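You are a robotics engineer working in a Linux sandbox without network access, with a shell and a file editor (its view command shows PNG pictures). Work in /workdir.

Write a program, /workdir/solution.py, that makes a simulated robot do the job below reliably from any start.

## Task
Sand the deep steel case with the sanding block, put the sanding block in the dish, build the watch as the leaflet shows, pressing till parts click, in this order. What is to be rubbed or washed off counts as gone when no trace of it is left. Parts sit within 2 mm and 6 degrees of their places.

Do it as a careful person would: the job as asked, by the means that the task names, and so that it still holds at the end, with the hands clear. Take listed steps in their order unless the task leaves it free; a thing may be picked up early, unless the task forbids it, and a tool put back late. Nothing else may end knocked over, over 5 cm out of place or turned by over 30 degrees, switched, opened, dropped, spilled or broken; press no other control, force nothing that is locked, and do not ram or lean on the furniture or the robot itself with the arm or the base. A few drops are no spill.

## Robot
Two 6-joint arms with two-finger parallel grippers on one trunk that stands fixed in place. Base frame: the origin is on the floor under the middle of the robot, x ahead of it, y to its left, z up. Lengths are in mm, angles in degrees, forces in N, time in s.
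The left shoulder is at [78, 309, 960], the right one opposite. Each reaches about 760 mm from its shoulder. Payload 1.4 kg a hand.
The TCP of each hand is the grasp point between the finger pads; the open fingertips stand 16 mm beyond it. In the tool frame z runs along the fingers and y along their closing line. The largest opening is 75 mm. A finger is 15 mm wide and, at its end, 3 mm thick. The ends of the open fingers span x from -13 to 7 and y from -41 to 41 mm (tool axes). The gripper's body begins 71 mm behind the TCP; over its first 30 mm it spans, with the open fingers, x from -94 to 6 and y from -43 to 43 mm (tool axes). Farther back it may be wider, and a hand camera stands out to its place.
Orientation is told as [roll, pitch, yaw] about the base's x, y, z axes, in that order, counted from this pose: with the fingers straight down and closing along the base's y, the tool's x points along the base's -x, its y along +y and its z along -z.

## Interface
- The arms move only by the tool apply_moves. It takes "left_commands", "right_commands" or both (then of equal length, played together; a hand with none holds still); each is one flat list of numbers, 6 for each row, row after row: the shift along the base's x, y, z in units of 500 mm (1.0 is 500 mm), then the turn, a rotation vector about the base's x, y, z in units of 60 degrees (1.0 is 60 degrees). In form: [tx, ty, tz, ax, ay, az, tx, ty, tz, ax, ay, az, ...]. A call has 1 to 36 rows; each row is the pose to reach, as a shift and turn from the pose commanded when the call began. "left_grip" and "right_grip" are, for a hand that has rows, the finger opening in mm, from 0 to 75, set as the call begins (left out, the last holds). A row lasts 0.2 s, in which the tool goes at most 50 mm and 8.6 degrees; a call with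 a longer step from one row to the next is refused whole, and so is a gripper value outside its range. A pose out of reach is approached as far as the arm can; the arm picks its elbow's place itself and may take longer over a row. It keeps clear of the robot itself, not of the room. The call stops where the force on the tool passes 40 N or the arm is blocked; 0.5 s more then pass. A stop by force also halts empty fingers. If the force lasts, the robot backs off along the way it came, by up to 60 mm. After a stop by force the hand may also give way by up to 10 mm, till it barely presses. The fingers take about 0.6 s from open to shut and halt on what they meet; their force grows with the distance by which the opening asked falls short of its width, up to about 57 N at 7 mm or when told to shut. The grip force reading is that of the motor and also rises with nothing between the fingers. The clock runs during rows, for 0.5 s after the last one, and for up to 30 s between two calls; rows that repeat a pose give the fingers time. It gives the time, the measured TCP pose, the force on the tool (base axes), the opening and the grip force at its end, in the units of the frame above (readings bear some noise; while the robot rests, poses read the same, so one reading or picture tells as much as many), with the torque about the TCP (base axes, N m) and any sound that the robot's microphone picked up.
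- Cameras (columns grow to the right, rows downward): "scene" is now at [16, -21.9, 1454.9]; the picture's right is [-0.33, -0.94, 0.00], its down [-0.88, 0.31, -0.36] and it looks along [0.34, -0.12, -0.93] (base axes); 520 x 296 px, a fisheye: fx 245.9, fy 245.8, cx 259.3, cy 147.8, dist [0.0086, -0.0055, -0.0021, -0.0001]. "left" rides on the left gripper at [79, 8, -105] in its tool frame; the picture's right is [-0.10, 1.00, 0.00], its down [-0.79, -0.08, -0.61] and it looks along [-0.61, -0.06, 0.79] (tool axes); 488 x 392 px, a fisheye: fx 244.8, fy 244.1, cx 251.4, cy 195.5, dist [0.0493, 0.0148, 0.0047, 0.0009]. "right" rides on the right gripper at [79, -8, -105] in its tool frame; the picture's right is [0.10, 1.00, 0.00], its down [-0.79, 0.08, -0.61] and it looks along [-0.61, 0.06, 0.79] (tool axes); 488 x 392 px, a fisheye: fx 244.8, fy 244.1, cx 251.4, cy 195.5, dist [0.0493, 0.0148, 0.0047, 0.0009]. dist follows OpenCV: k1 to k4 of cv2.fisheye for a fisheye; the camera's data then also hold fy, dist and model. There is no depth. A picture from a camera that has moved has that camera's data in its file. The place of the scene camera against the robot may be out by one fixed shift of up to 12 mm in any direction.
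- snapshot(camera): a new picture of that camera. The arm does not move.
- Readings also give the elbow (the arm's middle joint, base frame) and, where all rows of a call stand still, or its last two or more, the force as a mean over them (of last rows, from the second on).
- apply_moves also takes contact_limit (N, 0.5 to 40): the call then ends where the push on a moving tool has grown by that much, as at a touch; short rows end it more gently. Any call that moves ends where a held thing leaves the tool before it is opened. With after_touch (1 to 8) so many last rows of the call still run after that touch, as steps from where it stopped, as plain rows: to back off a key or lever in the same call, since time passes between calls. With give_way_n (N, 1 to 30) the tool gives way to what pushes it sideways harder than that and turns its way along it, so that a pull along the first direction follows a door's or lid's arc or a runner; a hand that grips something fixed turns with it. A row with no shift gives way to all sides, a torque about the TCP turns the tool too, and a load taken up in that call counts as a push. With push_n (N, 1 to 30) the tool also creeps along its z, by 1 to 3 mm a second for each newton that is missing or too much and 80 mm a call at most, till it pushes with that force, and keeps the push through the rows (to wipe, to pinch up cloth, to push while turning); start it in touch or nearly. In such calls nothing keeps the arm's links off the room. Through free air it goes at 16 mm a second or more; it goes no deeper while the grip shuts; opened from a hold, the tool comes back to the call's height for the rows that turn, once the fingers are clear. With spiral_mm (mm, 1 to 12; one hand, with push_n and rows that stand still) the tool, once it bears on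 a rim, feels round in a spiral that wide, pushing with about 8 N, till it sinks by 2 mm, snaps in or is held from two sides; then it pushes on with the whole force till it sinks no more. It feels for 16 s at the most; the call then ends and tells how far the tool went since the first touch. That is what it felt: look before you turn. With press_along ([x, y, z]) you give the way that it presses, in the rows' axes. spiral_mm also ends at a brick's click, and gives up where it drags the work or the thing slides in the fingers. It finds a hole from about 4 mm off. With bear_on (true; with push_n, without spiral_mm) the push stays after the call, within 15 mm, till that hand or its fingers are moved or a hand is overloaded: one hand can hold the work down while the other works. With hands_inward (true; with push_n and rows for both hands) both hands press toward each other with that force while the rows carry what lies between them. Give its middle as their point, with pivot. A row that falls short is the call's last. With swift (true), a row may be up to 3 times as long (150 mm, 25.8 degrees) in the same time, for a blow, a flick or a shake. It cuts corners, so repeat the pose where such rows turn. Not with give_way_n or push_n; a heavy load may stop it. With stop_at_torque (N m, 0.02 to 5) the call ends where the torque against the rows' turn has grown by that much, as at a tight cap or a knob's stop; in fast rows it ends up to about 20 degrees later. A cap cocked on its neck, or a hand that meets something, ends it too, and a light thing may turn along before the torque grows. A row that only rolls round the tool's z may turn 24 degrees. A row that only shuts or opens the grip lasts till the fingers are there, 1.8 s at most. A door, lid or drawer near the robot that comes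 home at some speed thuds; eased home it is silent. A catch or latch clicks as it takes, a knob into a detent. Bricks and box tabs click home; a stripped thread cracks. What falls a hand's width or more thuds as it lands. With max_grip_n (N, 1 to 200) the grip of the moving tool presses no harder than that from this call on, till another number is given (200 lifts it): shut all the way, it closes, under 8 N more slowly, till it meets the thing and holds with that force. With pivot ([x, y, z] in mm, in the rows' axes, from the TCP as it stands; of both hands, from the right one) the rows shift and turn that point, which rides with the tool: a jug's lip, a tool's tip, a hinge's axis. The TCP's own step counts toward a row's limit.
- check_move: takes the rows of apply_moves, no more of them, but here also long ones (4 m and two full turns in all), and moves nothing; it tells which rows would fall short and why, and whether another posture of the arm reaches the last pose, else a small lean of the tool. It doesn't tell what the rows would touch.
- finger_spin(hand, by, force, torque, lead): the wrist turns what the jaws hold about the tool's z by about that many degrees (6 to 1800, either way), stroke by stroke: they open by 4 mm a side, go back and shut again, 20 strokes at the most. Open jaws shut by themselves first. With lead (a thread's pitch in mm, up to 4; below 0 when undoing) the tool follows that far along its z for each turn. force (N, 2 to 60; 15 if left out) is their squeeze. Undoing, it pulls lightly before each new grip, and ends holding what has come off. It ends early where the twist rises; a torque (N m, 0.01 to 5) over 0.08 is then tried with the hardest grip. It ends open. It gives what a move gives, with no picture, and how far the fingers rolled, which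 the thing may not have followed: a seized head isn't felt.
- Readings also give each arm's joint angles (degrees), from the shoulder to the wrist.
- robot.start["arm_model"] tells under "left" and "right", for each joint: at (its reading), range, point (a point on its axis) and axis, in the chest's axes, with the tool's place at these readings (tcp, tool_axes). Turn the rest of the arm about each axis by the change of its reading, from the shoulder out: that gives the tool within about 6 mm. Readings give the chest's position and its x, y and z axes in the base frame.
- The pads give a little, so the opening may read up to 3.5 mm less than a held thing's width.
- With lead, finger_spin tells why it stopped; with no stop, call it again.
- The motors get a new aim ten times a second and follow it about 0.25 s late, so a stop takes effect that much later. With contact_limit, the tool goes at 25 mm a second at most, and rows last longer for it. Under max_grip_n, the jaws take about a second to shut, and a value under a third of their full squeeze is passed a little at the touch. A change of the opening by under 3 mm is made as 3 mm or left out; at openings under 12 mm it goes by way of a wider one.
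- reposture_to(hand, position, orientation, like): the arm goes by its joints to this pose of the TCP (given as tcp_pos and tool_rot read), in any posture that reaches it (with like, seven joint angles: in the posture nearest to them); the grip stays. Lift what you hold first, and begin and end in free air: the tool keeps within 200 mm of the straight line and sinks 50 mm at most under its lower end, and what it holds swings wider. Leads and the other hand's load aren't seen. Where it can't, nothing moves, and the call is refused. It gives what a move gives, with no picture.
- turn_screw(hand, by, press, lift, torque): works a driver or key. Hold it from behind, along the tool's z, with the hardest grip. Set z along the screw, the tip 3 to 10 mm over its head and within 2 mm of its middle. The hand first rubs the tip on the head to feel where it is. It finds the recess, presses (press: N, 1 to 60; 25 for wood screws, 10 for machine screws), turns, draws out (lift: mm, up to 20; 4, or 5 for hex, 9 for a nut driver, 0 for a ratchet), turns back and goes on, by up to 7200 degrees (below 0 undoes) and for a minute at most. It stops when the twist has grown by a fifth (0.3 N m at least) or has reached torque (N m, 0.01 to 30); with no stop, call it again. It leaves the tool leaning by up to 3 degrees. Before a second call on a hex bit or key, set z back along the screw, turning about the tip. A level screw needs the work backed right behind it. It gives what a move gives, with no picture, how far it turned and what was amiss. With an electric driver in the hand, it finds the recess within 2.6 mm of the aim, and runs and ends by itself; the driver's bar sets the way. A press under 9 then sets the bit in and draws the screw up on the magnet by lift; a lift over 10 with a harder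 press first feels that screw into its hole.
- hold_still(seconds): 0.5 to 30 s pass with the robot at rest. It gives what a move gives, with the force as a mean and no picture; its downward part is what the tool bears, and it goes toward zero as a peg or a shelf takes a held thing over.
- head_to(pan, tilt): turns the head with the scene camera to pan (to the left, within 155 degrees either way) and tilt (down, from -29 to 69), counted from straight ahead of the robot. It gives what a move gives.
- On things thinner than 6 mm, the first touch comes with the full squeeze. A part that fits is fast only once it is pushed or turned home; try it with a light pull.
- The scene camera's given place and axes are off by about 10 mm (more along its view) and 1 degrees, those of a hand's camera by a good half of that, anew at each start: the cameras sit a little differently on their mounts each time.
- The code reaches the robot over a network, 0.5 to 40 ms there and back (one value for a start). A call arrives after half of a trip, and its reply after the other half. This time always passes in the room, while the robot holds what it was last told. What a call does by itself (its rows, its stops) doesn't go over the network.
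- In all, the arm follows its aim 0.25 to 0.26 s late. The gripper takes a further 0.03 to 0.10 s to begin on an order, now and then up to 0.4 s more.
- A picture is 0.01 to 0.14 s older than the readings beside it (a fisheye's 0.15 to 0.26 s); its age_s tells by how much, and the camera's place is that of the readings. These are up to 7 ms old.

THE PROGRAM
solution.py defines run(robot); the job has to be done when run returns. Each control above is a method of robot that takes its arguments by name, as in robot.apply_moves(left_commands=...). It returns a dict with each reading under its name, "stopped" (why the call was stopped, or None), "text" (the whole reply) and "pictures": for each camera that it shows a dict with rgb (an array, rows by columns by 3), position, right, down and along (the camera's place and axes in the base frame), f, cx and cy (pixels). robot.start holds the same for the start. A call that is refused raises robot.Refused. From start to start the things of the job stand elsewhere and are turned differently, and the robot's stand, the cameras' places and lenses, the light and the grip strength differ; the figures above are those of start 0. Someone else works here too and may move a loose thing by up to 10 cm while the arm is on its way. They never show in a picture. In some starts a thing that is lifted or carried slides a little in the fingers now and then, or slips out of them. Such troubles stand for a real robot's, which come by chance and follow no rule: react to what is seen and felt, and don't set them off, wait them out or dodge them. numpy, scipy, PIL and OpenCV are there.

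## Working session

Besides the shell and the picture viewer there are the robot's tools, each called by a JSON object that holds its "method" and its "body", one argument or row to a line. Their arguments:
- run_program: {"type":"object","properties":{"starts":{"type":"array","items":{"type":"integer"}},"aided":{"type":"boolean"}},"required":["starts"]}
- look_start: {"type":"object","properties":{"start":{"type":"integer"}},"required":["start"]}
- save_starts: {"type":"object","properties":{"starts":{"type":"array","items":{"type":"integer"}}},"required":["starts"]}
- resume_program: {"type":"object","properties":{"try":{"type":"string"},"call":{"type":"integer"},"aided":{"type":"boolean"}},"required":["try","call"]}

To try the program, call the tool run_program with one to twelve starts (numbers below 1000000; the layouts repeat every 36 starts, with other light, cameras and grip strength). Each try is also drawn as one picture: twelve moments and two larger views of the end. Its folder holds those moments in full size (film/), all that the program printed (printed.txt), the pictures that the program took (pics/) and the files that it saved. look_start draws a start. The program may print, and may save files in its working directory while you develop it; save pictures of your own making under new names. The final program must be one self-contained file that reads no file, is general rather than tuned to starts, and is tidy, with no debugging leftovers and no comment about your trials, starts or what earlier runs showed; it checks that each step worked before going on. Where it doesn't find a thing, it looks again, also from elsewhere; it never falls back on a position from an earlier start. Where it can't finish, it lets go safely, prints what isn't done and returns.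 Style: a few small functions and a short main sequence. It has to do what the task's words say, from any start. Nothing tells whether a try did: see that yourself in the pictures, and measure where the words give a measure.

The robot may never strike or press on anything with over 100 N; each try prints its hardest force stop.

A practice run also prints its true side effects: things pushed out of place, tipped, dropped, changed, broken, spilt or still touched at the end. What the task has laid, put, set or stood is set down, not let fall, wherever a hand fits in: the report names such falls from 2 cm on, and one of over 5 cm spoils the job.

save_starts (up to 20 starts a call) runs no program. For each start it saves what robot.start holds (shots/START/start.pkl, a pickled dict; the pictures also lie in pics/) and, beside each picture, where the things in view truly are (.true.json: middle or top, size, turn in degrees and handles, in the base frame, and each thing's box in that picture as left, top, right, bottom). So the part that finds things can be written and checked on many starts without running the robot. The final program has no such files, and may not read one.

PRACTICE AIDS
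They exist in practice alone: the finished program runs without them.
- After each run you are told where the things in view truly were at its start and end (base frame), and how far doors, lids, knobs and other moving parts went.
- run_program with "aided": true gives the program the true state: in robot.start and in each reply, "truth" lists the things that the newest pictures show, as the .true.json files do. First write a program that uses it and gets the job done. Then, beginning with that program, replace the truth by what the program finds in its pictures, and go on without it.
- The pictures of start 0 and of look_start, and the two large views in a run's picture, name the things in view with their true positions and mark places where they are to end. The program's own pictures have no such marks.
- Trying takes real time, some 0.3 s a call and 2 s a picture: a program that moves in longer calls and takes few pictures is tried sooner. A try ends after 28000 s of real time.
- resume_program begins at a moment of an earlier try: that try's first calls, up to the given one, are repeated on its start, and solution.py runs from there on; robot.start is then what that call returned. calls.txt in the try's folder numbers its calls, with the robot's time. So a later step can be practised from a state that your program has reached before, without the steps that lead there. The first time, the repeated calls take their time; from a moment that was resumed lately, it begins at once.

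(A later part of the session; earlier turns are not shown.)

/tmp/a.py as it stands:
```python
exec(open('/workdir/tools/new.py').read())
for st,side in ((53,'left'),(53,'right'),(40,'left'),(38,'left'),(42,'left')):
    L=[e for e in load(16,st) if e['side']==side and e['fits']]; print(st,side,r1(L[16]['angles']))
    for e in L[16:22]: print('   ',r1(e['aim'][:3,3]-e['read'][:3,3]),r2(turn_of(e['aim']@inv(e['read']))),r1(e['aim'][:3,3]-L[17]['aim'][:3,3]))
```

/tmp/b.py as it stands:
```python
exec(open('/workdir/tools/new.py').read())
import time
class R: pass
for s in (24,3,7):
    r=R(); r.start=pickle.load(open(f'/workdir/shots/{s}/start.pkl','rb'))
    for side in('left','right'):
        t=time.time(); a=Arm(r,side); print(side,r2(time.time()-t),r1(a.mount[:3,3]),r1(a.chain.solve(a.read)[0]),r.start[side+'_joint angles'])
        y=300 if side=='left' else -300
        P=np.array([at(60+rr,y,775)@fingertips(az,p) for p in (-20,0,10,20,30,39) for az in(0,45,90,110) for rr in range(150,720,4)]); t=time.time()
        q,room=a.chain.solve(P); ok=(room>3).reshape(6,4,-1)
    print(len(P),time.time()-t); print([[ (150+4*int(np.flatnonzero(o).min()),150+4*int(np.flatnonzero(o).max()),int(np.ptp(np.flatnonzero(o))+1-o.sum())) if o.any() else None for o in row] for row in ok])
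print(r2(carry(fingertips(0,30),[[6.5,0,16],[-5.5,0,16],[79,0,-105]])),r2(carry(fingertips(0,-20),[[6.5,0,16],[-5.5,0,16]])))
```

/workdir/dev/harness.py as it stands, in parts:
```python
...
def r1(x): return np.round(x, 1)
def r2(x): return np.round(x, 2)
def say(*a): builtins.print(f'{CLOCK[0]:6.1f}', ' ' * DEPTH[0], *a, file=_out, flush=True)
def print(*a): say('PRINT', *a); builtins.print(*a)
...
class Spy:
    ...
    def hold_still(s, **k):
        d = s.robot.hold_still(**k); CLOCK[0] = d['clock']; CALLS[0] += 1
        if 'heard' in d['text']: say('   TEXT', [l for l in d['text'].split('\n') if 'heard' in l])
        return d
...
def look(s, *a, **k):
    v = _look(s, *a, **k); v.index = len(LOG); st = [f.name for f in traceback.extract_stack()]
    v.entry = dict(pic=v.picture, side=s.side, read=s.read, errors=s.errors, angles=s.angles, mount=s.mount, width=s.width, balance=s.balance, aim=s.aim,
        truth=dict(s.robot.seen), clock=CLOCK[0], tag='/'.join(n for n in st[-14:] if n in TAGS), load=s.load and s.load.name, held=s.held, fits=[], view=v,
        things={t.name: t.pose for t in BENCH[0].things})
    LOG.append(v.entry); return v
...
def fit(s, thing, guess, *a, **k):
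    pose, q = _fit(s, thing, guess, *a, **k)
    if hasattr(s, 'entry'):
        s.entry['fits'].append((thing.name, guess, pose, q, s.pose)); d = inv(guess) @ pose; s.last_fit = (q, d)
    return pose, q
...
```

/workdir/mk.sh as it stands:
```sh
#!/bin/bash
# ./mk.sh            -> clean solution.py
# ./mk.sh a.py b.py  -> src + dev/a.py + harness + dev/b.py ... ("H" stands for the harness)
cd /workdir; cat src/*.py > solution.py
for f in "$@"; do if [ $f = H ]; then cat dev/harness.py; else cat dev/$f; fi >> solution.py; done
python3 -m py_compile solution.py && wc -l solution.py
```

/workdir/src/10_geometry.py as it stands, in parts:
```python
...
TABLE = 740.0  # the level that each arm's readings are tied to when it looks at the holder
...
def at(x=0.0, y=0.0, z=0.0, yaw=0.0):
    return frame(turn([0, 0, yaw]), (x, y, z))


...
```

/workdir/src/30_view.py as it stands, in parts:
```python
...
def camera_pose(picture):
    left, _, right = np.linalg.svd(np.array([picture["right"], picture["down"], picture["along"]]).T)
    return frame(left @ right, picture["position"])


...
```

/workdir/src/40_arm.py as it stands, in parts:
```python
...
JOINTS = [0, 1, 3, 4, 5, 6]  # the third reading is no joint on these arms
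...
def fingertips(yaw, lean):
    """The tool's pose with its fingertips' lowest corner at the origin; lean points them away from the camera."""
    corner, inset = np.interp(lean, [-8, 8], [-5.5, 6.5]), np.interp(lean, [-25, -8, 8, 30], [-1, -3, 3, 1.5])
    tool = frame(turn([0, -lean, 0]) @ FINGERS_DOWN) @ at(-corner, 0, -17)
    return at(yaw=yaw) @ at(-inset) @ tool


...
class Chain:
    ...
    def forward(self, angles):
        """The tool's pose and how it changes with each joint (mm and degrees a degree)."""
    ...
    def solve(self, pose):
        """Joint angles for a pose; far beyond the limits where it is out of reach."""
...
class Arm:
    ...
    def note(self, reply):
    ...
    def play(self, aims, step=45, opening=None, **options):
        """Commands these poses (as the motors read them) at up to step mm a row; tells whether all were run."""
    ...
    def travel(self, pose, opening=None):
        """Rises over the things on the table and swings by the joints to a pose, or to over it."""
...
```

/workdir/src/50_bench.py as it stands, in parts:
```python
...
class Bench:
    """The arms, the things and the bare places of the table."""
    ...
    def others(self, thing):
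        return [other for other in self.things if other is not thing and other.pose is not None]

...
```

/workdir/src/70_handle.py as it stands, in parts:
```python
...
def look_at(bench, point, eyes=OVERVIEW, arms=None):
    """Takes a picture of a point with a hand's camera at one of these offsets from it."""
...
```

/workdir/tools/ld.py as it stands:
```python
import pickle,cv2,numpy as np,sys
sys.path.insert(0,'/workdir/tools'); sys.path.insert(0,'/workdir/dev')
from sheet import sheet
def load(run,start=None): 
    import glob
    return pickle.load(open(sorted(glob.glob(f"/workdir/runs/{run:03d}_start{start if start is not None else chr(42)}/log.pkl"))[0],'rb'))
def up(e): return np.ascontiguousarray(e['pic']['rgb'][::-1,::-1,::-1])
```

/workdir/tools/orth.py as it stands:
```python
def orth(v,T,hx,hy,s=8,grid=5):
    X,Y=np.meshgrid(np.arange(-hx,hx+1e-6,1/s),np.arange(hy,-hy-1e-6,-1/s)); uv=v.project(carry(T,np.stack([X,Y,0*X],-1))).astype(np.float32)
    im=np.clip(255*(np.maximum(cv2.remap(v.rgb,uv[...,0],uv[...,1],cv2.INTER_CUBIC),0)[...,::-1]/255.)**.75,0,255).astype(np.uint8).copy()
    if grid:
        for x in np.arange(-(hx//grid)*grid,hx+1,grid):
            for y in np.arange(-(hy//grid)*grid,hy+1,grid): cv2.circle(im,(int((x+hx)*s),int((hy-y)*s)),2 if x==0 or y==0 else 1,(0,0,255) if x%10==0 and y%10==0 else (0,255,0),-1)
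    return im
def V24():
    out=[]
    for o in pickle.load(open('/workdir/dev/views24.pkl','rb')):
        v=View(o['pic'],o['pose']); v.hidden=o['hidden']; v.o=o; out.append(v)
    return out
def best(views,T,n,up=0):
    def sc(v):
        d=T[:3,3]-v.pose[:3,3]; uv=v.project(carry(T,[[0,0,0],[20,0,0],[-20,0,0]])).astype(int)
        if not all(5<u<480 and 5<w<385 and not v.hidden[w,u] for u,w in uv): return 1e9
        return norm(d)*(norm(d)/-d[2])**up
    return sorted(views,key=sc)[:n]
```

```bash
cd /workdir; cat runs/028_start15/log.txt | sed 's/  */ /g; s/\.0 / /g' | cut -c7-200 | head -90
```

```text
 STEP 10 @178
 > fit_strap buckle strap @178
 > straighten 1.00 @178
 look #0 left (2.5 -20.4 76.7 y-89.4 t8.2) holder 0.95 shift [1.3 -0.3 -1.7]
 case (0 0 21.7 y1 t0.0) T[3 1 22..33 y-89 t0] E[-1 -1 -0.4 0.0d]
 > take buckle strap [0 3.5 3.5 7 7] None @181
 route buckle strap left tool (-95.4 -16.2 19.4 y-14.7 t2.0) lean 2 goal 0 cpu 0.1
 detect buckle strap ok #1 0.69 q 0.80 next [] (-137 -3.4 0 y-15.6 t0.1) T[-98 -14 0..4 y164 t0] E[2 -0.9 0 0.4d]
 look #1 left (-95.1 -15.9 43.1 y-14.9 t1.8) holder 0.89 shift [-0.1 0 -0.2]
 detect buckle strap any ok #1 0.69 q 0.80 next [0.45] (-137 -3.4 0 y-15.6 t0.1) T[-98 -14 0..4 y164 t0] E[2 -0.9 0 0.4d]
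 route buckle strap left tool (-92 -16 18.6 y-15.6 t2.0) lean 2 goal 0 cpu 0.1
rrive [-0.1 0.1 -0.5] F [0.1, -0.5, 1.0]
 detect buckle strap ok #2 0.70 q 0.87 next [] (-137 -2.5 -0.1 y-15.4 t0.1) T[-98 -14 0..4 y164 t0] E[2 0.2 -0 0.6d]
 look #2 left (-91.6 -16 2.1 y-15.7 t1.9) holder 0.67 shift [0 0 0]
 look #3 left (-87.4 -17.6 13 y-15.7 t1.6) holder 0.89 shift [-0.1 -0.2 -0.2] | load q 0.87 d [-0.2 0.2 -0][-0.2 -0 -0.4] at (-133.4 -4.6 11.6 y-15.9 t0.4) T[-95 -17 11..16 y164 t1] E[2.5 0.7 0.
 route buckle strap left tool (-87.8 -17.3 29 y-15.7 t1.6) lean 2 goal 0 cpu 0.0
 > land left case (0 24 5.5 y90 t0.0) [0.45 1 2.50] @193
 look #4 left (-2.9 71.3 46.6 y90.6 t2.4) holder 0.73 shift [-0.3 0.1 1.5] | load q 0.71 d [1.7 0.1 1.4][0.2 2.4 -0.3] at (-2.6 25.2 45.9 y90.1 t2.0) T[-4 67 44..51 y-90 t3] E[1.1 1 -1.6 0.1d]
 arrive [0.5 0.4 0.3] F [-1.3, 0.9, 0.4]
 arrive [0.2 -0.1 0.6] F [-1.3, 1.1, 0.7]
 look #5 left (-1.4 71 31.1 y91.7 t4.3) holder 0.76 shift [0.2 1.2 0.9] | load q 0.71 d [-0.3 0 0.1][-0.2 -0.3 -0] at (-0.1 24.8 28.9 y91.2 t0.2) T[-2 67 29..35 y-88 t3] E[0.8 0.4 -1 -0.8d]
 arrive [-0.3 -0.7 -0.3] F [-5.7, 2.7, 1.1]
 look #6 left (-1.7 70 29.3 y91.4 t4.0) holder 0.78 shift [0.2 0.4 0.4] | load q 0.69 d [-0.1 -0 -0][-0.1 -0.2 -0] at (-0.7 23.5 27.4 y90.9 t0.2) T[-2 66 27..32 y-89 t3] E[0.5 0.2 -0.5 -0.1d]
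 > let_go left @207
 detect buckle strap ok #7 0.47 q 0.60 next [] (-0.1 22.8 26 y92.2 t9.7) T[-1 66 22..28 y-88 t1] E[-0.8 -0.5 1.7 0.2d]
 look #7 left (-2.5 69.7 48.5 y91.5 t4.4) holder 0.87 shift [0.3 -1.1 -0.8]
 look #8 left (20.8 27.5 84 y-44.5 t8.0) holder 0.78 shift [-0.7 0.1 0.8]
 > click_in buckle strap [. .] 38 @216
 TR before case 3,0 y-89 t0 z22..33 | dial 1,0 y-89 t0 z24..31 | glass 0,0 y-40 t0 z32..37 | bezel 0,0 y-92 t0 z31..38 | buckle -1,66 y-88 t1 z22..28
 > press buckle strap 38 @216
 look #9 left (-3.6 12.3 43 y-11.8 t17.5) holder 0.90 shift [-0.9 -0.4 -1.3]
 arrive [-0.3 -0.4 1.6] F [-0.2, -0.4, 0.3]
 look #10 left (-1 15.6 35.5 y-10.9 t17.9) holder 0.90 shift [0.3 2.3 0.5]
 arrive [-0.5 -0.2 1.6] F [1.0, -0.7, 2.4]
 look #11 left (-1.2 13.5 34.6 y-11 t17.8) holder 0.89 shift [0.1 -0.1 -0.3]
 TEXT ['heard: snap', 'stopped in row 2 (left hand): the force on the tool passed its limit at 41 N (the readings are from after the stop); the commanded pose is now the measured one'] [-1.1, 1.
 TR after clicks 1 case 1,0 y-92 t0 z22..33 | dial -1,0 y-92 t0 z24..31 | glass -1,0 y-43 t0 z32..37 | bezel -1,0 y-95 t0 z31..38 | buckle 0,66 y-90 t0 z22..26
 STEP 11 @236
 > fit_strap tail strap @236
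 > straighten -1.00 @236
 look #13 left (19.7 20.1 62.1 y75.2 t6.4) holder 0.93 shift [1.1 -0.9 -1.8]
 case (0 0 21.7 y-4.5 t0.0) T[1 0 22..33 y-92 t0] E[1 -0.2 -0.4 -2.5d]
 look #14 left (-2.7 -2.6 46.4 y-79.1 t7.7) holder 0.88 shift [-1.9 0.2 0.5]
 arrive [-0.4 -0.6 -0.8] F [-0.1, -0.6, 0.2]
 look #15 left (0.2 -3.9 34.9 y-79.5 t8.1) holder 0.89 shift [0.1 0 0.6]
 look #16 left (24 13.5 75.5 y74.5 t8.0) holder 0.92 shift [1.3 -2.2 -1.3]
 case (0 0 21.7 y-0 t0.0) T[1 0 22..33 y-88 t0] E[1 0 -0.4 -2.0d]
 > take tail strap [0 3.5 3.5 7 7] None @256
 route tail strap right tool (-101.3 -235 37.6 y100.9 t7.6) lean 8 goal 0 cpu 0.1
 detect tail strap ok #17 0.69 q 0.87 next [] (-108.4 -194.7 12.6 y-78.4 t0.7) T[-97 -251 17..21 y-79 t0] E[-0.2 0.8 -3.9 0.6d]
 look #17 right (-100.1 -232.9 47.8 y100.4 t7.7) holder 0.93 shift [0 0 0]
 detect tail strap any ok #17 0.69 q 0.87 next [0.47] (-108.4 -194.7 12.6 y-78.4 t0.8) T[-97 -251 17..21 y-79 t0] E[-0.2 0.8 -3.9 0.6d]
 route tail strap right tool (-102.6 -222.8 32.2 y101.6 t7.3) lean 8 goal 0 cpu 0.1
 arrive [-1.1 0.3 0.4] F [0.2, -0.1, 0.6]
 detect strap rest ok #18 0.91 q 0.99 next [] (-117.5 -255.8 -3.5 y101.7 t0.7) T[-119 -257 0..17 y-79 t0] E[1.4 1.3 -3 0.7d]
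 detect tail strap ok #18 0.64 q 0.43 next [] (-107.8 -194.4 12.7 y-78.4 t0.3) T[-97 -251 17..21 y-79 t0] E[0.4 1 -4.3 0.6d]
 look #18 right (-104.1 -220.5 16.6 y101.8 t7.3) holder 0.91 shift [0 0 -0.1]
 detect strap rest ok #19 0.90 q 0.98 next [] (-117.2 -257.2 -3.4 y101.5 t0.9) T[-119 -257 0..17 y-79 t0] E[1.7 -0.1 -2.9 0.5d]
 look #19 right (-104.8 -229.1 26.7 y101.7 t6.8) holder 0.93 shift [-0 0.1 0.1] | load q 0.84 d [0.6 -0.1 -0.6][-0.2 0.1 0.3] at (-110.3 -203.3 24.4 y-78 t1.2) T[-100 -259 28..33 y-78 t1] E[1.3 
 route tail strap right tool (-104.2 -230.9 42.5 y101.7 t6.8) lean 7 goal 0 cpu 0.0
 > land right case (0 -24 5.5 y-90 t0.0) [0.45 1 2.50] @271
 look #20 right (-0.5 -52.6 48.9 y89.4 t7.6) holder 0.68 shift [-1.5 -2.3 -1.1] | load q 0.80 d [-0.1 -0.1 -0][0.1 0.6 0] at (-0.4 -26.1 46.9 y-90.3 t1.3) T[-1 -83 47..53 y-90 t1] E[0.1 0.2 -2.3
 arrive [-0.8 1.3 -0.5] F [0.1, -0.6, 0.0]
 arrive [0.3 0.8 0.1] F [-1.6, -1.0, 0.1]
rrive [-1.3 0.6 -4] F [1.8, 1.0, -0.1]
 look #21 right (-1.2 -50.5 25.5 y89.4 t6.6) holder 0.56 shift [0 0 -0.1] | load q 0.83 d [0 -0.1 0.3][0.1 0.1 0.2] at (-1.2 -24.1 23.4 y-90 t0.2) T[-2 -82 24..30 y-90 t1] E[0.6 1.2 -2 -0.0d]
rrive [-0.4 0.9 -1.2] F [-7.0, -6.5, 0.7]
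 look #22 right (0.5 -49.9 28.6 y89.5 t6.4) holder 0.59 shift [0.3 0.2 0.4] | load q 0.80 d [0.3 0 0.2][0 0.2 -0] at (0.5 -23.7 26.6 y-90 t0.2) T[0 -81 28..33 y-90 t1] E[0.2 0.5 -1.8 -0.0d]
 > let_go right @288
 detect tail strap ok #23 0.64 q 0.79 next [] (-1.1 -25 21.8 y-89 t0.2) T[1 -82 22..32 y-89 t5] E[-1.3 0.3 -3.3 -0.0d]
 look #23 right (-2.2 -52.4 46.9 y89.6 t6.0) holder 0.70 shift [-0.4 -0.7 -0.1]
 > click_in tail strap [. .] 38 @293
 TR before case 2,-1 y-95 t0 z22..33 | dial 1,0 y-98 t0 z24..31 | glass 0,-1 y-46 t0 z32..37 | bezel 0,-1 y-98 t0 z31..38 | buckle 5,66 y-93 t0 z22..26 | tail 1,-82 y-89 t5 z22..32
 > press tail strap 38 @293
ook #24 right (8.9 -13.6 42.4 y-12.5 t16.7) holder 0.66 shift [2.1 1.4 -1.5]
 arrive [2.5 -0.1 3.2] F [1.4, 1.0, 0.2]
 arrive [0.1 -0.3 -0.5] F [2.9, 2.1, 0.8]
 look #25 right (5.8 -15.8 34 y-12.1 t17.6) holder 0.77 shift [-0.5 -0.4 1.2]
 TEXT ['heard: snap'] [1.4, 1.7, 17.9] width 37.7
 TR after clicks 1 case 2,0 y-97 t0 z22..33 | dial 0,0 y-99 t0 z24..31 | glass 0,0 y-48 t0 z32..37 | bezel 0,0 y-100 t0 z31..38 | buckle 6,66 y-95 t0 z22..26 | tail -8,-81 y-95 t0 z22..26
 > finish @310
 END cpu 15.039469164
```

```bash
cd /workdir; grep -h 'arrive\|> land\|> take\|> press' runs/021_start*/log.txt | sed 's/  */ /g' | awk '{ if ($2=="arrive") {gsub(/F.*/,""); $1="";$2=""; printf "%s", $0} else printf "\n%s %s %s:", $3,$4,$5 }' | sed 's/\[ /[/g; s/ \]/]/g; s/  */ /g; s/\. / /g; s/\.\]/]/g' | cut -c1-170 | head -70; cat dev/e12.py dev/e13.py | head -70
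```

```text
take sanding block: [-0.3 0.3 -0.4] [-0.4 -0 0.4]
land right dish: [-0.6 0.5 3.9]
take movement ring: [-0 0.4 0.3]
land left case: [-0.2 -0.1 2.4]
take dial 0.00: [0.7 0 0.6] [0.2 0.5 0.5]
land left case: [0.3 -1.3 3.1] [0.4 -0.1 3.6]
take glass 0.00: [0.2 -0.3 0.1]
land left case: [2.3 -2.3 4.4] [0.6 -1 3.7]
take glass 0.00: [1.2 0.1 1] [2.7 -0.1 3.7] [0.6 -0.9 3.1] [1.2 -0.4 2.3] [-0.4 0.9 -1.2] [0.5 0.9 2.1] [0.5 -0.5 2] [0.6 1.4 0.3]
land left case: [0.8 0.1 1.1] [-0.4 1 1] [0.5 0.3 1.3] [2.3 -0.5 0.9] [0.2 0.7 1] [-1.3 1 1] [0.4 -0.2 1] [-0.3 -0.3 1.2]
press glass [(0.0: [1.2 0 2.1] [0.4 0.1 1.7] [0.3 -0.7 3.6] [1.2 0.1 2.9]
take bezel 0.00: [-1.7 0.8 -0.2] [0.2 -0.6 0.7] [0.1 -0.1 0]
land left case: [0.2 -0.3 1.9] [0.3 -0.6 1.7]
press bezel [(0.0: [0.3 -1.1 2.4] [1.1 -0.5 3]
take buckle strap:
take buckle strap:
take buckle strap:
take buckle strap:
take buckle strap:
take buckle strap:
take sanding block: [-1.2 -0.8 -1.4] [-2.4 -0.4 -0.7] [-0.6 0.1 0.6]
land right dish: [0.7 0.7 4.4]
take movement ring: [-0.9 -0.1 -2.1] [-0 0.6 0.6] [0.2 -0.3 0.9]
land left case: [-1.3 0.3 -0.6] [-0.4 -0.2 0.6] [0.1 -0.1 0.8]
take dial 0.00: [-0.7 0.1 0.5] [0.5 -0.8 0.6]
land left case: [1.6 -0.1 2.6] [0.1 0.4 2.4] [1.4 -1.2 2.4] [0.7 -0.3 1.2] [0.9 -1.3 2.3]
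take glass 0.00: [1.3 0.8 1.1] [0.7 0.4 -0.8] [1 1.2 -0.4]
land left case: [0.9 -0.2 3.8] [0 -0.3 3.1] [1.6 -0.2 3.6] [0.7 -1.1 3.6]
press glass [(0.0: [0.1 0 1.2]
take bezel 0.00: [-0.1 0.6 -0.7]
land left case: [-0.4 -0.7 1.4] [-0.1 -0.4 -0.5]
press bezel [(0.0: [-0.5 -0.6 0.9]
take buckle strap: [-0.3 0.4 1] [-0.2 -1 0.4]
land left case: [0.4 -0.9 0.7] [-0.7 -0.7 1] [1.2 -1.4 4.1] [-0.4 -0.7 5.2] [-0.2 -0.9 3.1]
press buckle strap: [0.4 -0.6 4.9] [-0.1 -0.4 4.6]
take buckle strap:
take buckle strap:
take buckle strap:
take buckle strap:
take buckle strap:
take sanding block: [1.7 1 1.6] [-0 -1.4 -1.5] [-1.8 0.2 -0.9] [0.8 -0.6 -0.7] [0.8 0.6 1.7] [1.8 0.8 1.9] [1.5 -0.4 -0.8]
land right dish: [0.5 0.7 1.6]
take movement ring: [0.2 -0.5 1.5] [-0.2 1 -0.1]
land left case: [-1 -0.3 0.3] [0 0.1 0.4]
take dial 0.00: [0.6 -0.2 0.8]
land left case: [0.4 0.1 2.5]
take glass 0.00: [0.5 -1.4 0.4]
land left case: [0.2 0.2 1.8] [1.2 -0.3 1.5] [-0.6 -1 1.3] [0 0.1 1.8] [1.2 -0.3 1.9] [0.8 -0.6 1.9] [0 -0.3 2.7]
take glass 0.00: [-1.6 -0.2 -1.1] [-0.1 -0.5 1] [-2.1 0.3 -1.4] [-0.1 -1.1 -0.7]
land left case: [-0.5 -0.4 2.5]
press glass [(0.0: [0.6 -0.4 3] [-0.1 -0.9 3.5]
take bezel 0.00: [-0.4 -0.4 -0.3] [1.6 -0.1 -0.5] [-0.1 0.3 -0.1]
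land left case: [-0.2 -0.5 2]
take bezel 0.00: [0.2 -1.1 -0.3] [-1.1 1 -1.9] [-1.5 0.2 -0.7] [-0.2 0 -0.7] [-0.1 -1.2 -2.2] [-0.5 -0.6 -0.5]
land left case: [-0.7 0.7 3.4] [0.5 -1.9 1.5] [0.5 -1.6 3.2] [-0.3 0.6 3.7] [1 -0.3 2.2]
press bezel [(0.0: [0.2 -0.3 1.6]
take buckle strap: [0.2 0.7 -0.2] [1.5 -2.3 3.6] [0.3 -1.3 0]
land left case: [-0.1 -0.8 5] [0.9 -0.6 5.1] [-0.6 -1 4.6]
take buckle strap: [-0.4 -0.2 -0.3]
land left case: [1.2 0.4 6.6] [0.9 1 6.6] [0.7 -0.2 7.3] [0.5 -0.5 6]
take buckle strap: [-0.3 0.5 -0.2]
land left case: [0.7 0.1 6.5] [0.1 -0.8 5.8] [1.2 -0.1 4.8] [-0 0.1 4.8] [1.7 -0.4 5.5] [1.7 -0.7 5] [0 -0.7 4.5] [-0.2 -0.5 4.6]
take buckle strap: [0.3 -0.5 -0.4]
land left case: [0.5 -0.1 5.7] [0.8 0.1 5.8] [0.8 0 5.8] [0.2 -0.2 5.8] [0.1 -0.2 5.6]
take buckle strap: [-0.1 -0.1 -0.1]
land left case: [1 0.1 5.4] [-0.1 -0.8 7.2] [1.7 1.1 5.9] [1.9 -0.4 8.1] [1.7 -0.7 7.8] [2.3 -0.7 8] [0 -0.5 7.2] [-1.4 -0.3 6.7] [1.7 -1.5 9.2] [-0.5 0.3 8.4] [1.8 -0.8 
take buckle strap: [0.1 0.2 0.1]
land left case: [0.8 -0.5 4.1] [-0.1 0.3 4.2]

def run(robot):
    arms=[Arm(robot,s) for s in ('left','right')]
    for arm,other,sg in ((arms[0],arms[1],1),(arms[1],arms[0],-1)):
        other.park()
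        for x,y,lean in ((280,270,-10),(420,270,8),(420,80,8),(280,80,-10)):
            arm.travel(at(x,sg*y,TABLE+180)@fingertips(0,lean),75); arm.look(); say(arm.side,r1(arm.aim[:3,3]-arm.read[:3,3]),r2(turn_of(arm.aim@inv(arm.read))))

def run(robot):
    holder,case=make_holder(); T=TRUTH; rng=np.random.default_rng(int(abs(robot.start['head pan, tilt'][0])*10))
    holder.pose=at(T['deep steel case']['centre'][0]-2.2,T['deep steel case']['centre'][1],TABLE); QUIET[0]=True
    arms=[Arm(robot,s) for s in ('left','right')]
    def ok(arm,p):
        pts=carry(p,np.vstack(hand_hulls(40)))
        return arm.chain.room(arm.joints(p))>5 and (pts[:,0]<holder.pose[0,3]+70+(pts[:,2]-TABLE)/2.3).all() and pts[:,2].min()>TABLE+42
    def see(arm,first=False):
        v=arm.look(); v.entry['aim']=arm.aim
        if first: arm.balance=v.entry['balance']=colour_balance([v]); v=arm.look(); v.entry['aim']=arm.aim
        gs=[p for p,s in likely_poses([v],holder,TABLE,3)] if first else []
        p,q=max((v.fit(holder,g,(10,10,10,3,3,3),(14,8,5,3,2,2)) for g in [holder.pose]+gs),key=lambda f:f[1]); d=inv(holder.pose)@p
        say('holder',r2(q),r1(d[:3,3]),r1(turn_of(d)))
        if q>.7: arm.anchor(v,p,holder.pose)
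    for arm,other,sg in ((arms[0],arms[1],1),(arms[1],arms[0],-1)):
        other.park(); b=arm.chain.bearing(holder.pose); say('=====',arm.side,r1(b),r1(norm(holder.pose[:2,3]-arm.chain.points[0,:2])))
        p=next(p for lean in (5,15,25,35,42) for p in [holder.pose@fingertips(b*.6,lean)@at(z=-130)] if ok(arm,p))
        arm.travel(p,40); see(arm,True); n=0
        for k in range(600):
            p=holder.pose@at(rng.uniform(-90,10),rng.uniform(-60,60)+sg*40,20)@fingertips(b+rng.uniform(-95,95),rng.uniform(-20,38))@at(z=-rng.uniform(35,130))
            if not ok(arm,p): continue
            v=View(robot.start['pictures'][arm.side],p@arm.mount)
            for h in hand_hulls(40)[:-1]: v.hide(carry(p,h))
            if v.shows(v.project(carry(holder.pose,holder.edges[:,:3]))).mean()<.8: continue
            arm.travel(p); see(arm); n+=1
            if n==14: break
        ps=[p for lean in (8,16,24,31,38) for p in [holder.pose@at(z=44)@fingertips(b*.8,lean)] if arm.chain.room(arm.joints(p))>4]
        if not ps: continue
        p=ps[0]; arm.travel(at(z=15)@p,0); see(arm)
        for k in range(3):
            arm.run_up(p); arm.run_up(p,.35); see(arm); arm.arrive(p); say('arrive',r2(arm.pose[:3,3]-p[:3,3]),r2(turn_of(arm.pose@inv(p)))); see(arm)
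            if k==1:
                for j in range(2): arm.rise(-3,2); say('  down',r2(arm.pose[:3,3]-p[:3,3]))
        arm.rise(-23,3); tip=lambda:r1(carry(inv(holder.pose)@arm.pose,[5,0,16])); say('touch',tip(),'lean',r1(-np.degrees(np.arcsin(p[2,0]))))
        F=lambda:robot.last[arm.side+'_wrist_force']; say(F())
        for f in (8,16,22,27,32,36):
            good=arm.glide(arm.straining(arm.angles,-f*UP,(5,0,16)),8,2); say('press',f,F(),tip(),r1(norm(arm.aim[:3,3]-arm.read[:3,3])))
            if not good: break
        see(arm)
        arm.glide(arm.read,14); say('free',F(),tip())
        if sg==1:
            for k in range(3):
                arm.play([arm.aim]*12,push_n=30,press_along=[0,0,-1],bear_on=True); say('push_n',F(),tip())
        arm.aim=arm.read; arm.rise(40)
```

```bash
cd /workdir; cat > dev/x3.py <<'E'
def run(robot):
    b=Bench(robot); arm=b.arms[0]; R=[]
    for pose in (at(470,100,TABLE+90)@fingertips(-20,14), at(470,100,TABLE+90)@fingertips(80,8)):
        arm.travel(pose); q=arm.chain.solve(arm.aim); d=np.array([1,1,1,-1,1,1.])
        for step,n,rows in ((.5,7,2),(-.5,7,2),(.12,10,2),(-1.2,4,3),(1.2,4,3)):
            for k in range(n):
                q=q+step*d; arm.play([arm.chain.forward(q)[0]]*rows); a=arm.angles.copy()
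                extra=''
                if k==n-1: arm.note(robot.hold_still(seconds=1)); extra=f'creep {r2(arm.angles-a)}'
                say('Q',step,r2((q-a)*d),r1(arm.aim[:3,3]-arm.read[:3,3]),extra)
E
./mk.sh x3.py H
```

```text
1594 solution.py
```

{"method": "run_program", "body": {
  "starts": [15],
  "aided": true
}}

```text
start 15: the program ran to its end; ended at 93 s after 76 calls; force stops 0; side effects: none; picture: runs/029_start15/film.png
truly, at the start (base frame, mm): sanding block middle [324.0, -31.0, 751.0], turned 71.0 degrees; deep steel case middle [472.0, 50.0, 768.0], turned -90.0 degrees; dish top [480.0, -175.0, 744.0], turned -90.0 degrees; movement ring middle [485.0, 259.0, 759.0], turned -93.0 degrees; dial movement middle [481.0, 189.0, 760.0], turned -163.0 degrees; domed watch glass middle [429.0, 262.0, 759.0], turned -93.0 degrees; fluted bezel middle [425.0, 192.0, 760.0], turned -93.0 degrees; buckle strap middle [372.0, 36.0, 742.0], turned 164.0 degrees; tail strap middle [373.0, -201.0, 759.0], turned -79.0 degrees; strap rest middle [351.0, -207.0, 748.0], turned -79.0 degrees; watch parts board middle [455.0, 226.0, 749.0], turned -93.0 degrees; dish middle [480.0, -175.0, 747.0], turned -90.0 degrees; watch leaflet middle [642.0, 79.0, 873.0], turned -87.0 degrees; red tin middle [390.0, -395.0, 752.0], turned -80.0 degrees; strap carton middle [510.0, -400.0, 749.0], turned -6.0 degrees; parcel box left front ear middle [368.0, -492.0, 741.0], turned to -0.0 degrees (shut 90.0, open 0.0)
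truly, at the end (base frame, mm): sanding block middle [324.0, -31.0, 751.0], turned 71.0 degrees; deep steel case middle [472.0, 50.0, 768.0], turned -90.0 degrees; dish top [480.0, -175.0, 744.0], turned -90.0 degrees; movement ring middle [485.0, 259.0, 759.0], turned -93.0 degrees; dial movement middle [481.0, 189.0, 760.0], turned -163.0 degrees; domed watch glass middle [429.0, 262.0, 759.0], turned -93.0 degrees; fluted bezel middle [425.0, 192.0, 760.0], turned -93.0 degrees; buckle strap middle [372.0, 36.0, 742.0], turned 164.0 degrees; tail strap middle [373.0, -201.0, 759.0], turned -79.0 degrees; watch parts board middle [455.0, 226.0, 749.0], turned -93.0 degrees; watch leaflet middle [642.0, 79.0, 873.0], turned -87.0 degrees; strap rest middle [351.0, -207.0, 748.0], turned -79.0 degrees; dish middle [480.0, -175.0, 747.0], turned -90.0 degrees; red tin middle [390.0, -395.0, 752.0], turned -80.0 degrees; strap carton middle [510.0, -400.0, 749.0], turned -6.0 degrees; parcel box left front ear middle [368.0, -492.0, 741.0], turned to -0.0 degrees (shut 90.0, open 0.0)
truly, parts that move: parcel box left front ear turns from 90 (shut) to 0 (open) degrees: -0 at the start, -0 to -0 on the way, -0 at the end
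```

```bash
cd /workdir; grep -v '^$' runs/029_start15/log.txt | sed 's/  */ /g; s/\.0 / /g' | cut -c7-200 | head -70
```

```text
 0.5 [0.02 0.48 -0.23 -0.05 0.06 -0.14] [0.1 0 -2.6] 
 0.5 [0.08 0.48 -0.46 -0.1 -0.03 0.1] [0.6 -1.2 -1.6] 
 0.5 [0.06 0.62 -0.57 -0.43 0.19 0.19] [-0 -0.1 -2.3] 
 0.5 [0.05 0.52 -0.35 -0.3 -0.02 -0.02] [-0.6 -0.2 -2.4] 
Q 0.5 [0.13 0.1 0.21 0.3 0.24 0.14] [-0.3 -0.3 -1.6] 
Q 0.5 [0.09 0.46 -0.03 0.04 0.11 0] [-0.9 0.1 -3.2] 
Q 0.5 [-0.02 0.28 0.2 0.2 0.12 0.08] [-0.6 0.9 -2.9] creep [0.01 -0.02 0.03 -0.01 0 0.01]
Q -0.5 [-0.28 -0.22 0.07 0.02 -0.16 -0.28] [1.1 1.6 1.4] 
Q -0.5 [-0.24 -0.64 0.18 0.25 -0.36 -0.35] [1.9 0.2 4] 
Q -0.5 [-0.1 -0.57 0.42 0.31 -0.1 -0.09] [0.5 0.3 2.5] 
Q -0.5 [-0.13 -0.6 0.12 0.18 0.02 -0.32] [1.9 0.5 4] 
Q -0.5 [-0.2 -0.15 -0.46 -0.38 -0.35 -0.56] [1.5 0.3 3.1] 
Q -0.5 [-0.19 -0.66 0.7 0.47 -0.19 -0.27] [0.1 1.2 2] 
Q -0.5 [-0.08 -0.16 -0.45 -0.43 -0.27 -0.35] [0.9 -0.3 3.1] creep [0 0 0 0 0 0]
Q 0.12 [-0.08 -0.03 -0.03 0.11 -0.24 -0.25] [0.6 -0.2 0.4] 
Q 0.12 [0.08 0.14 0.07 0.06 -0.14 -0.09] [-0.8 -0.7 -1.4] 
Q 0.12 [0.06 0.14 0.12 0.09 -0.01 -0] [-0.8 -0.2 -1.6] 
Q 0.12 [0.12 0.35 -0.29 -0.23 0.09 0.05] [-0.4 -0.6 -1.4] 
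Q 0.12 [0.07 0.37 -0.05 0.13 0.02 0.09] [-0.2 -0.5 -2.5] 
Q 0.12 [0.08 0.42 -0.24 -0.02 0.12 0.11] [0.2 -0.5 -2.1] 
Q 0.12 [0.15 0.6 -0.47 -0.39 0.21 0.19] [-0.6 -0.5 -2.5] 
Q 0.12 [0.09 0.72 -0.73 -0.43 0.13 0.22] [0.4 -0.8 -2.3] 
Q 0.12 [0.11 0.73 -0.59 -0.29 0.24 0.25] [0.3 -0.6 -3] 
Q 0.12 [0.15 0.55 -0.38 -0.14 0.07 -0.12] [-0.1 -0.9 -2.4] creep [0 0.01 0.02 -0.02 -0.02 -0.1]
Q -1.2 [-0.04 -0.46 -0.09 -0.08 -0.18 -0.12] [0.9 -0.6 3.9] 
Q -1.2 [-0.05 -0.09 -0.58 -0.52 -0.18 -0.04] [0.9 -0.5 3.2] 
Q -1.2 [-0.08 -0.42 -0.13 -0.16 -0.23 -0.1] [0.6 -0.1 3.8] 
Q -1.2 [-0.1 -0.14 -0.74 -0.62 -0.12 -0.06] [1.2 0 4.4] creep [-0 0.02 -0.04 0.01 -0 -0]
Q 1.2 [0.19 0.73 -0.52 -0.52 0.08 0.18] [-1.1 -1 -3.4] 
Q 1.2 [0.2 0.47 -0.66 -0.47 0.09 0.01] [0.1 -1.5 -0.7] 
Q 1.2 [0.07 0.49 -0.58 -0.44 -0.06 -0.09] [-0 -0.8 -1.2] 
Q 1.2 [0.2 0.39 -0.19 0.04 0.4 0.32] [0.2 -0.8 -2.1] creep [0.01 -0.02 0.03 -0.01 0 0.01]
Q 0.5 [0.03 0.37 -0.01 0.12 0.06 -0.09] [-0.3 0 -2.8] 
Q 0.5 [-0.03 0.29 -0.02 0.16 -0 -0.13] [0.2 0.1 -2.1] 
Q 0.5 [0.11 0.68 -0.51 -0.28 0.12 0.09] [-0.1 -0.5 -3] 
Q 0.5 [0.11 0.46 -0.14 0 0.17 -0.01] [-0.4 -0.2 -2.9] 
Q 0.5 [0.26 0.54 0.02 0.22 0.28 0.17] [-0.9 -0.8 -4.2] 
Q 0.5 [0.24 0.34 0.13 0.25 0.34 0.24] [-0.7 -0.6 -3.2] 
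Q 0.5 [0.3 0.27 0.29 0.37 0.38 0.29] [-1.1 -0.7 -3.3] creep [0 0 0 0 0 0]
Q -0.5 [0.09 -0.19 0.21 0.13 0.13 -0.08] [-0.3 -0.2 0.5] 
Q -0.5 [-0.08 -0.5 -0.01 0.28 -0.22 -0.18] [2.1 -1.1 3.8] 
Q -0.5 [-0.14 -0.28 0.06 0.16 -0.05 -0.18] [1.3 0.4 1.9] 
Q -0.5 [-0.11 -0.45 -0.13 -0.01 -0.12 -0.19] [1.7 -0.3 4] 
Q -0.5 [-0.05 -0.68 0.26 0.24 -0.12 -0.17] [0.9 -0.4 4] 
Q -0.5 [-0.09 -0.16 -0.24 -0.17 -0.03 -0.27] [0.8 0.2 2.2] 
Q -0.5 [-0.02 -0.35 -0.19 -0.14 0.01 -0.27] [0.8 -0.2 3.4] creep [-0.01 0.02 -0.05 0.04 0 -0.01]
Q 0.12 [0.04 -0.24 -0.16 -0.21 0.11 -0.1] [0.3 -0.1 2.4] 
Q 0.12 [0.02 -0.19 0.06 0.17 0.18 -0.15] [0.8 0.1 1.2] 
0.12 [-0 0.01 -0.05 -0.08 0.04 -0.13] [-0.1 0.2 0.1] 
0.12 [0.14 0.06 -0.44 -0.36 0.2 0.08] [0.4 -0.7 1.4] 
Q 0.12 [0.07 -0.17 0.6 0.61 0.08 0.08] [-0.3 -0.2 -1.3] 
Q 0.12 [0.12 0.06 0.45 0.28 0.23 0.07] [-1.3 0.3 -2.5] 
Q 0.12 [0.13 0.09 0.44 0.33 0.18 0.16] [-1.2 0 -2.6] 
Q 0.12 [0.04 0.18 0.12 0.01 0.31 0.07] [-0.6 0.9 -2] 
Q 0.12 [0.01 0.14 0.22 0.1 0.26 0.12] [-0.6 1.1 -2] 
Q 0.12 [0.07 0.18 0.35 0.23 0.2 0.06] [-1.1 0.6 -2.8] creep [0 0.01 0.01 -0.02 0 0]
Q -1.2 [-0.21 -0.57 -0.16 -0.22 -0.38 -0.26] [1 0.1 5.1] 
Q -1.2 [-0.17 -0.77 0.48 0.1 -0.13 -0.29] [-0.4 1.2 3.8] 
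Q -1.2 [-0.03 -0.76 0.6 0.32 -0.11 -0.28] [-0.7 0.2 3.2] 
Q -1.2 [-0.26 -0.51 0.03 -0.05 -0.17 -0.15] [0.8 1.3 3.7] creep [0 -0 -0.02 0.02 0 0]
Q 1.2 [0.21 0.12 0.5 0.33 0.38 0.31] [-1.2 -0.1 -3.3] 
Q 1.2 [-0.06 0.28 0.2 0.13 0.13 0.19] [-0.3 1.1 -3] 
Q 1.2 [0 0.12 0.26 0.11 0.15 -0.06] [-0.9 0.9 -2.1] 
Q 1.2 [-0.08 -0.14 0.82 0.5 0.23 -0.09] [-1.3 2 -2.5] creep [0 0 0 0 0 0]
END cpu 1.226932855
```

```bash
cd /workdir; cat > dev/x3.py <<'E'
def run(robot):
    b=Bench(robot); arm=b.arms[0]; R=[]
    look_at(b,(450,0,TABLE),arms=[arm])
    for pose in (at(470,60,TABLE+60)@fingertips(-20,14),):
        arm.travel(pose); b.look(arm); q=arm.chain.solve(arm.aim); d=np.array([1,1,1,-1,1,1.])
        for step,n,rows in ((.5,5,2),(0.,3,2),(-.02,4,2),(-.12,10,2),(-.5,4,2),(.12,10,2)):
            for k in range(n):
                q=q+step*d; arm.play([arm.chain.forward(q)[0]]*rows); raw=np.array(robot.last['left_joint angles'])[JOINTS]; read=arm.read
                v=arm.look(); seen,ql=v.fit(b.holder,b.holder.pose,(10,10,10,3,3,3),(14,8,5,3,2,2),b.others(b.holder))
                R.append(dict(step=step,q=q,raw=raw,read=read,read2=arm.read,cam=camera_pose(v.picture),true=b.holder.pose@inv(seen)@v.pose@inv(arm.mount),model=arm.pose,ql=ql,fk=arm.chain.forward(raw)[0],aim=arm.aim))
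    pickle.dump(R,open('r.pkl','wb'))
E
./mk.sh x3.py H
```

```text
1595 solution.py
```

{"method": "run_program", "body": {
  "starts": [15]
}}

```text
start 15: the program ran to its end; ended at 104 s after 116 calls; force stops 0; side effects: none; picture: runs/030_start15/film.png
truly, at the start (base frame, mm): sanding block middle [324.0, -31.0, 751.0], turned 71.0 degrees; deep steel case middle [472.0, 50.0, 768.0], turned -90.0 degrees; dish top [480.0, -175.0, 744.0], turned -90.0 degrees; movement ring middle [485.0, 259.0, 759.0], turned -93.0 degrees; dial movement middle [481.0, 189.0, 760.0], turned -163.0 degrees; domed watch glass middle [429.0, 262.0, 759.0], turned -93.0 degrees; fluted bezel middle [425.0, 192.0, 760.0], turned -93.0 degrees; buckle strap middle [372.0, 36.0, 742.0], turned 164.0 degrees; tail strap middle [373.0, -201.0, 759.0], turned -79.0 degrees; strap rest middle [351.0, -207.0, 748.0], turned -79.0 degrees; watch parts board middle [455.0, 226.0, 749.0], turned -93.0 degrees; dish middle [480.0, -175.0, 747.0], turned -90.0 degrees; watch leaflet middle [642.0, 79.0, 873.0], turned -87.0 degrees; red tin middle [390.0, -395.0, 752.0], turned -80.0 degrees; strap carton middle [510.0, -400.0, 749.0], turned -6.0 degrees; parcel box left front ear middle [368.0, -492.0, 741.0], turned to -0.0 degrees (shut 90.0, open 0.0)
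truly, at the end (base frame, mm): sanding block middle [324.0, -31.0, 751.0], turned 71.0 degrees; deep steel case middle [472.0, 50.0, 768.0], turned -90.0 degrees; dish top [480.0, -175.0, 744.0], turned -90.0 degrees; movement ring middle [485.0, 259.0, 759.0], turned -93.0 degrees; dial movement middle [481.0, 189.0, 760.0], turned -163.0 degrees; domed watch glass middle [429.0, 262.0, 759.0], turned -93.0 degrees; fluted bezel middle [425.0, 192.0, 760.0], turned -93.0 degrees; buckle strap middle [372.0, 36.0, 742.0], turned 164.0 degrees; tail strap middle [373.0, -201.0, 759.0], turned -79.0 degrees; watch leaflet middle [642.0, 79.0, 873.0], turned -87.0 degrees; watch parts board middle [455.0, 226.0, 749.0], turned -93.0 degrees; red tin middle [390.0, -395.0, 752.0], turned -80.0 degrees; parcel box left front ear middle [368.0, -492.0, 741.0], turned to -0.0 degrees (shut 90.0, open 0.0); dish middle [480.0, -175.0, 747.0], turned -90.0 degrees; parcel box inner wall middle [321.0, -620.0, 741.0], turned to 0.0 degrees (shut 90.0, open 0.0); parcel box left side middle [461.0, -492.0, 741.0], turned to 0.0 degrees (shut 90.0, open 0.0)
truly, parts that move: parcel box left front ear turns from 90 (shut) to 0 (open) degrees: -0 at the start, -0 to -0 on the way, -0 at the end; parcel box left side turns from 90 (shut) to 0 (open) degrees: 0 at the start, 0 to 0 on the way, 0 at the end; parcel box inner wall turns from 90 (shut) to 0 (open) degrees: 0 at the start, 0 to 0 on the way, 0 at the end; parcel box wall top turns from 90 (shut) to 0 (open) degrees: -0 at the start, -0 to -0 on the way, -0 at the end
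```

```bash
cd /workdir; python3 - <<'E'
exec(open('/workdir/tools/new.py').read())
R=pickle.load(open('runs/030_start15/r.pkl','rb')); z=R[0]
print('step | aim-true | read-true | fk(raw)-true | cam-true | lag raw')
off=lambda r,k:r[k][:3,3]-r['true'][:3,3]
for r in R: r['camt']=r['cam']@inv(z['cam'])@z['read2']
M={k:np.mean([off(r,k) for r in R],0) for k in ('aim','read','fk','camt')}
for r in R: print(f"{r['step']:5}",*[' '.join(f'{x:4.1f}' for x in off(r,k)-M[k])+' |' for k in M],' '.join(f'{x:5.2f}' for x in r['q']-r['raw']))
for k in M: print(k,r2(np.std([off(r,k) for r in R],0)))
E
```

```text
step | aim-true | read-true | fk(raw)-true | cam-true | lag raw
  0.5 -1.4  0.1 -4.3 | -0.0 -0.6 -0.9 | -0.0 -0.9 -1.1 |  0.1 -0.4 -0.7 |  0.06  0.38 -0.11  0.19  0.27  0.09
  0.5 -1.7 -0.7 -2.8 | -0.3 -0.8 -0.3 |  0.3 -0.5  0.1 | -0.4 -0.9 -0.2 |  0.16  0.28 -0.01  0.09  0.17  0.39
  0.5 -3.1 -0.5 -4.4 | -0.4 -1.0 -0.2 | -0.8 -0.8 -0.4 | -0.3 -0.8  0.0 |  0.16  0.38  0.09 -0.01  0.17  0.09
  0.5 -1.8  0.0 -4.1 | -0.4 -0.8 -0.1 | -0.6 -1.4  0.3 | -0.5 -0.7 -0.2 | -0.04  0.48 -0.01 -0.01  0.17  0.19
  0.5 -1.6  0.5 -3.2 | -0.7 -0.4  0.4 | -0.8 -0.4  0.0 | -0.8 -0.6  0.2 | -0.04  0.18  0.29 -0.41 -0.03 -0.21
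  0.0 -1.8  0.5 -3.0 | -1.1 -0.6  0.4 | -1.0 -0.3  0.3 | -0.9 -0.6  0.5 | -0.04  0.18  0.29 -0.41 -0.03 -0.21
  0.0 -1.8  0.6 -2.9 | -1.1 -0.6  0.4 | -1.0 -0.2  0.3 | -0.9 -0.5  0.4 | -0.04  0.18  0.29 -0.41 -0.03 -0.21
  0.0 -1.7  0.7 -3.0 | -1.0 -0.5  0.4 | -0.9 -0.1  0.3 | -0.9 -0.4  0.3 | -0.04  0.18  0.29 -0.41 -0.03 -0.21
-0.02 -1.5  0.7 -2.7 | -1.0 -0.6  0.4 | -0.9 -0.2  0.3 | -0.8 -0.5  0.4 | -0.06  0.16  0.27 -0.39 -0.05 -0.23
-0.02 -1.6  0.9 -2.0 | -0.6 -0.0  0.7 | -0.5  0.3  0.4 | -0.6  0.1  0.6 |  0.02  0.14  0.15 -0.17  0.03 -0.15
-0.02 -1.4  0.8 -1.7 | -0.4  0.0  0.6 | -0.5  0.2  0.4 | -0.7 -0.0  0.5 |  0.00  0.12  0.13 -0.15  0.01 -0.17
-0.02 -0.9  0.7 -1.2 | -0.3  0.2  0.6 | -0.1  0.0  0.7 | -0.5  0.2  0.6 | -0.02  0.10  0.11 -0.13 -0.01 -0.19
-0.12 -0.0  1.0  0.0 |  0.3  1.2  0.6 | -0.0  0.9  0.5 | -0.1  0.8  0.7 | -0.04 -0.02 -0.01 -0.11 -0.13 -0.31
-0.12  0.8  1.1  1.0 |  0.1  0.9  0.5 | -0.2  0.9  0.4 | -0.2  0.8  0.6 | -0.16 -0.14 -0.03 -0.19 -0.25 -0.43
-0.12  1.0  1.1  2.1 |  0.1  1.1  0.4 |  0.0  1.3  0.9 |  0.1  1.0  0.7 | -0.08 -0.16 -0.15 -0.07 -0.17 -0.45
-0.12  2.0  0.2  3.1 |  0.2  0.9  0.5 |  0.2  1.1  0.5 |  0.1  0.7  0.5 | -0.10 -0.28 -0.27 -0.05 -0.29 -0.47
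-0.12  2.8  0.5  3.8 |  0.2  0.9  0.5 |  0.5  0.9  0.6 |  0.3  0.7  0.3 | -0.22 -0.40 -0.19 -0.13 -0.41 -0.59
-0.12  1.9  0.7  3.7 |  0.5  0.6  0.9 |  0.4  0.5  0.9 |  0.3  0.7  0.4 | -0.14 -0.22 -0.41  0.29 -0.03 -0.11
-0.12  2.7  0.8  3.9 |  0.4  0.8  0.6 |  0.8  1.0  0.9 |  0.5  0.9  0.5 | -0.16 -0.24 -0.43  0.21 -0.15 -0.23
-0.12  2.6  0.9  4.0 |  0.1  0.7  0.3 |  0.4  0.4  0.8 |  0.3  0.7  0.3 | -0.28 -0.36 -0.25  0.03 -0.27 -0.25
-0.12  2.2  0.5  3.3 |  0.5  0.9  0.3 |  0.9  0.5  0.3 |  0.5  0.9  0.1 | -0.10 -0.48  0.03 -0.15 -0.09 -0.27
-0.12  1.1  0.6  2.8 |  0.0  0.3 -0.1 |  0.5  0.4  0.4 |  0.4  1.1  0.3 | -0.12 -0.60  0.41 -0.43 -0.21 -0.29
 -0.5  1.1  0.5  3.3 |  0.7  0.8  0.2 |  0.7  1.1  0.1 |  0.7  0.8  0.2 | -0.02 -0.60  0.21 -0.23 -0.21 -0.39
 -0.5  1.9  1.5  3.0 |  0.9  0.8 -0.3 |  1.1  0.7  0.1 |  0.9  0.7 -0.3 | -0.22 -0.20 -0.49  0.57 -0.31 -0.39
 -0.5  2.3  1.5  3.6 |  0.8  0.7 -0.4 |  0.7  0.7 -0.8 |  1.0  0.8 -0.3 | -0.32 -0.70  0.11 -0.13 -0.51 -0.59
 -0.5  2.3  0.3  4.1 |  0.9  0.8 -0.8 |  0.8  1.0 -1.2 |  1.1  0.8 -0.5 | -0.12 -0.70 -0.09 -0.03 -0.31 -0.09
 0.12  1.4 -0.2  2.6 |  0.8  0.5 -0.8 |  0.9  0.9 -0.4 |  0.9  0.6 -0.4 |  0.00 -0.48  0.03 -0.15 -0.19  0.03
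 0.12  0.6 -0.6  1.5 |  0.7  0.2 -0.6 |  0.4  0.0 -1.3 |  0.7  0.1 -0.5 |  0.02 -0.46  0.05 -0.07 -0.07  0.05
 0.12  0.3 -1.4  1.6 |  0.3 -0.3 -0.4 |  0.3 -0.9 -0.2 |  0.3 -0.4 -0.5 |  0.04 -0.24 -0.13  0.11  0.05  0.17
 0.12 -0.3 -1.6 -0.2 |  0.2 -0.4 -0.3 |  0.1 -0.5 -0.6 |  0.0 -0.9 -0.9 |  0.16 -0.12 -0.01 -0.11  0.07 -0.11
 0.12 -1.4 -1.5 -1.6 | -0.0 -0.9 -0.7 |  0.2 -1.0 -0.4 | -0.0 -0.8 -0.8 |  0.18 -0.00  0.11 -0.03  0.09 -0.09
 0.12 -0.6 -2.1 -0.7 | -0.2 -0.9 -0.6 | -0.0 -1.2 -0.2 |  0.1 -1.1 -0.6 |  0.20  0.12 -0.27  0.15  0.21 -0.07
 0.12 -1.0 -1.7 -2.0 | -0.1 -1.0 -0.4 | -0.4 -1.2 -0.8 | -0.0 -0.9 -0.7 |  0.12 -0.06  0.25 -0.37  0.13  0.05
 0.12 -1.6 -1.9 -3.0 |  0.1 -1.0 -0.6 | -0.4 -1.0 -0.7 | -0.1 -1.0 -0.5 |  0.24  0.06  0.27 -0.39  0.25  0.17
 0.12 -1.2 -2.1 -2.7 | -0.2 -1.0 -0.7 | -0.5 -1.0 -0.7 | -0.2 -1.2 -0.6 |  0.26  0.18 -0.01 -0.21  0.37  0.19
 0.12 -0.6 -2.2 -1.9 | -0.1 -1.2 -0.4 | -0.5 -0.9 -0.6 | -0.3 -0.9 -0.4 |  0.28  0.30 -0.39  0.07  0.49  0.21
aim [1.67 1.11 2.86]
read [0.55 0.76 0.52]
fk [0.6  0.81 0.61]
camt [0.56 0.75 0.5 ]
```

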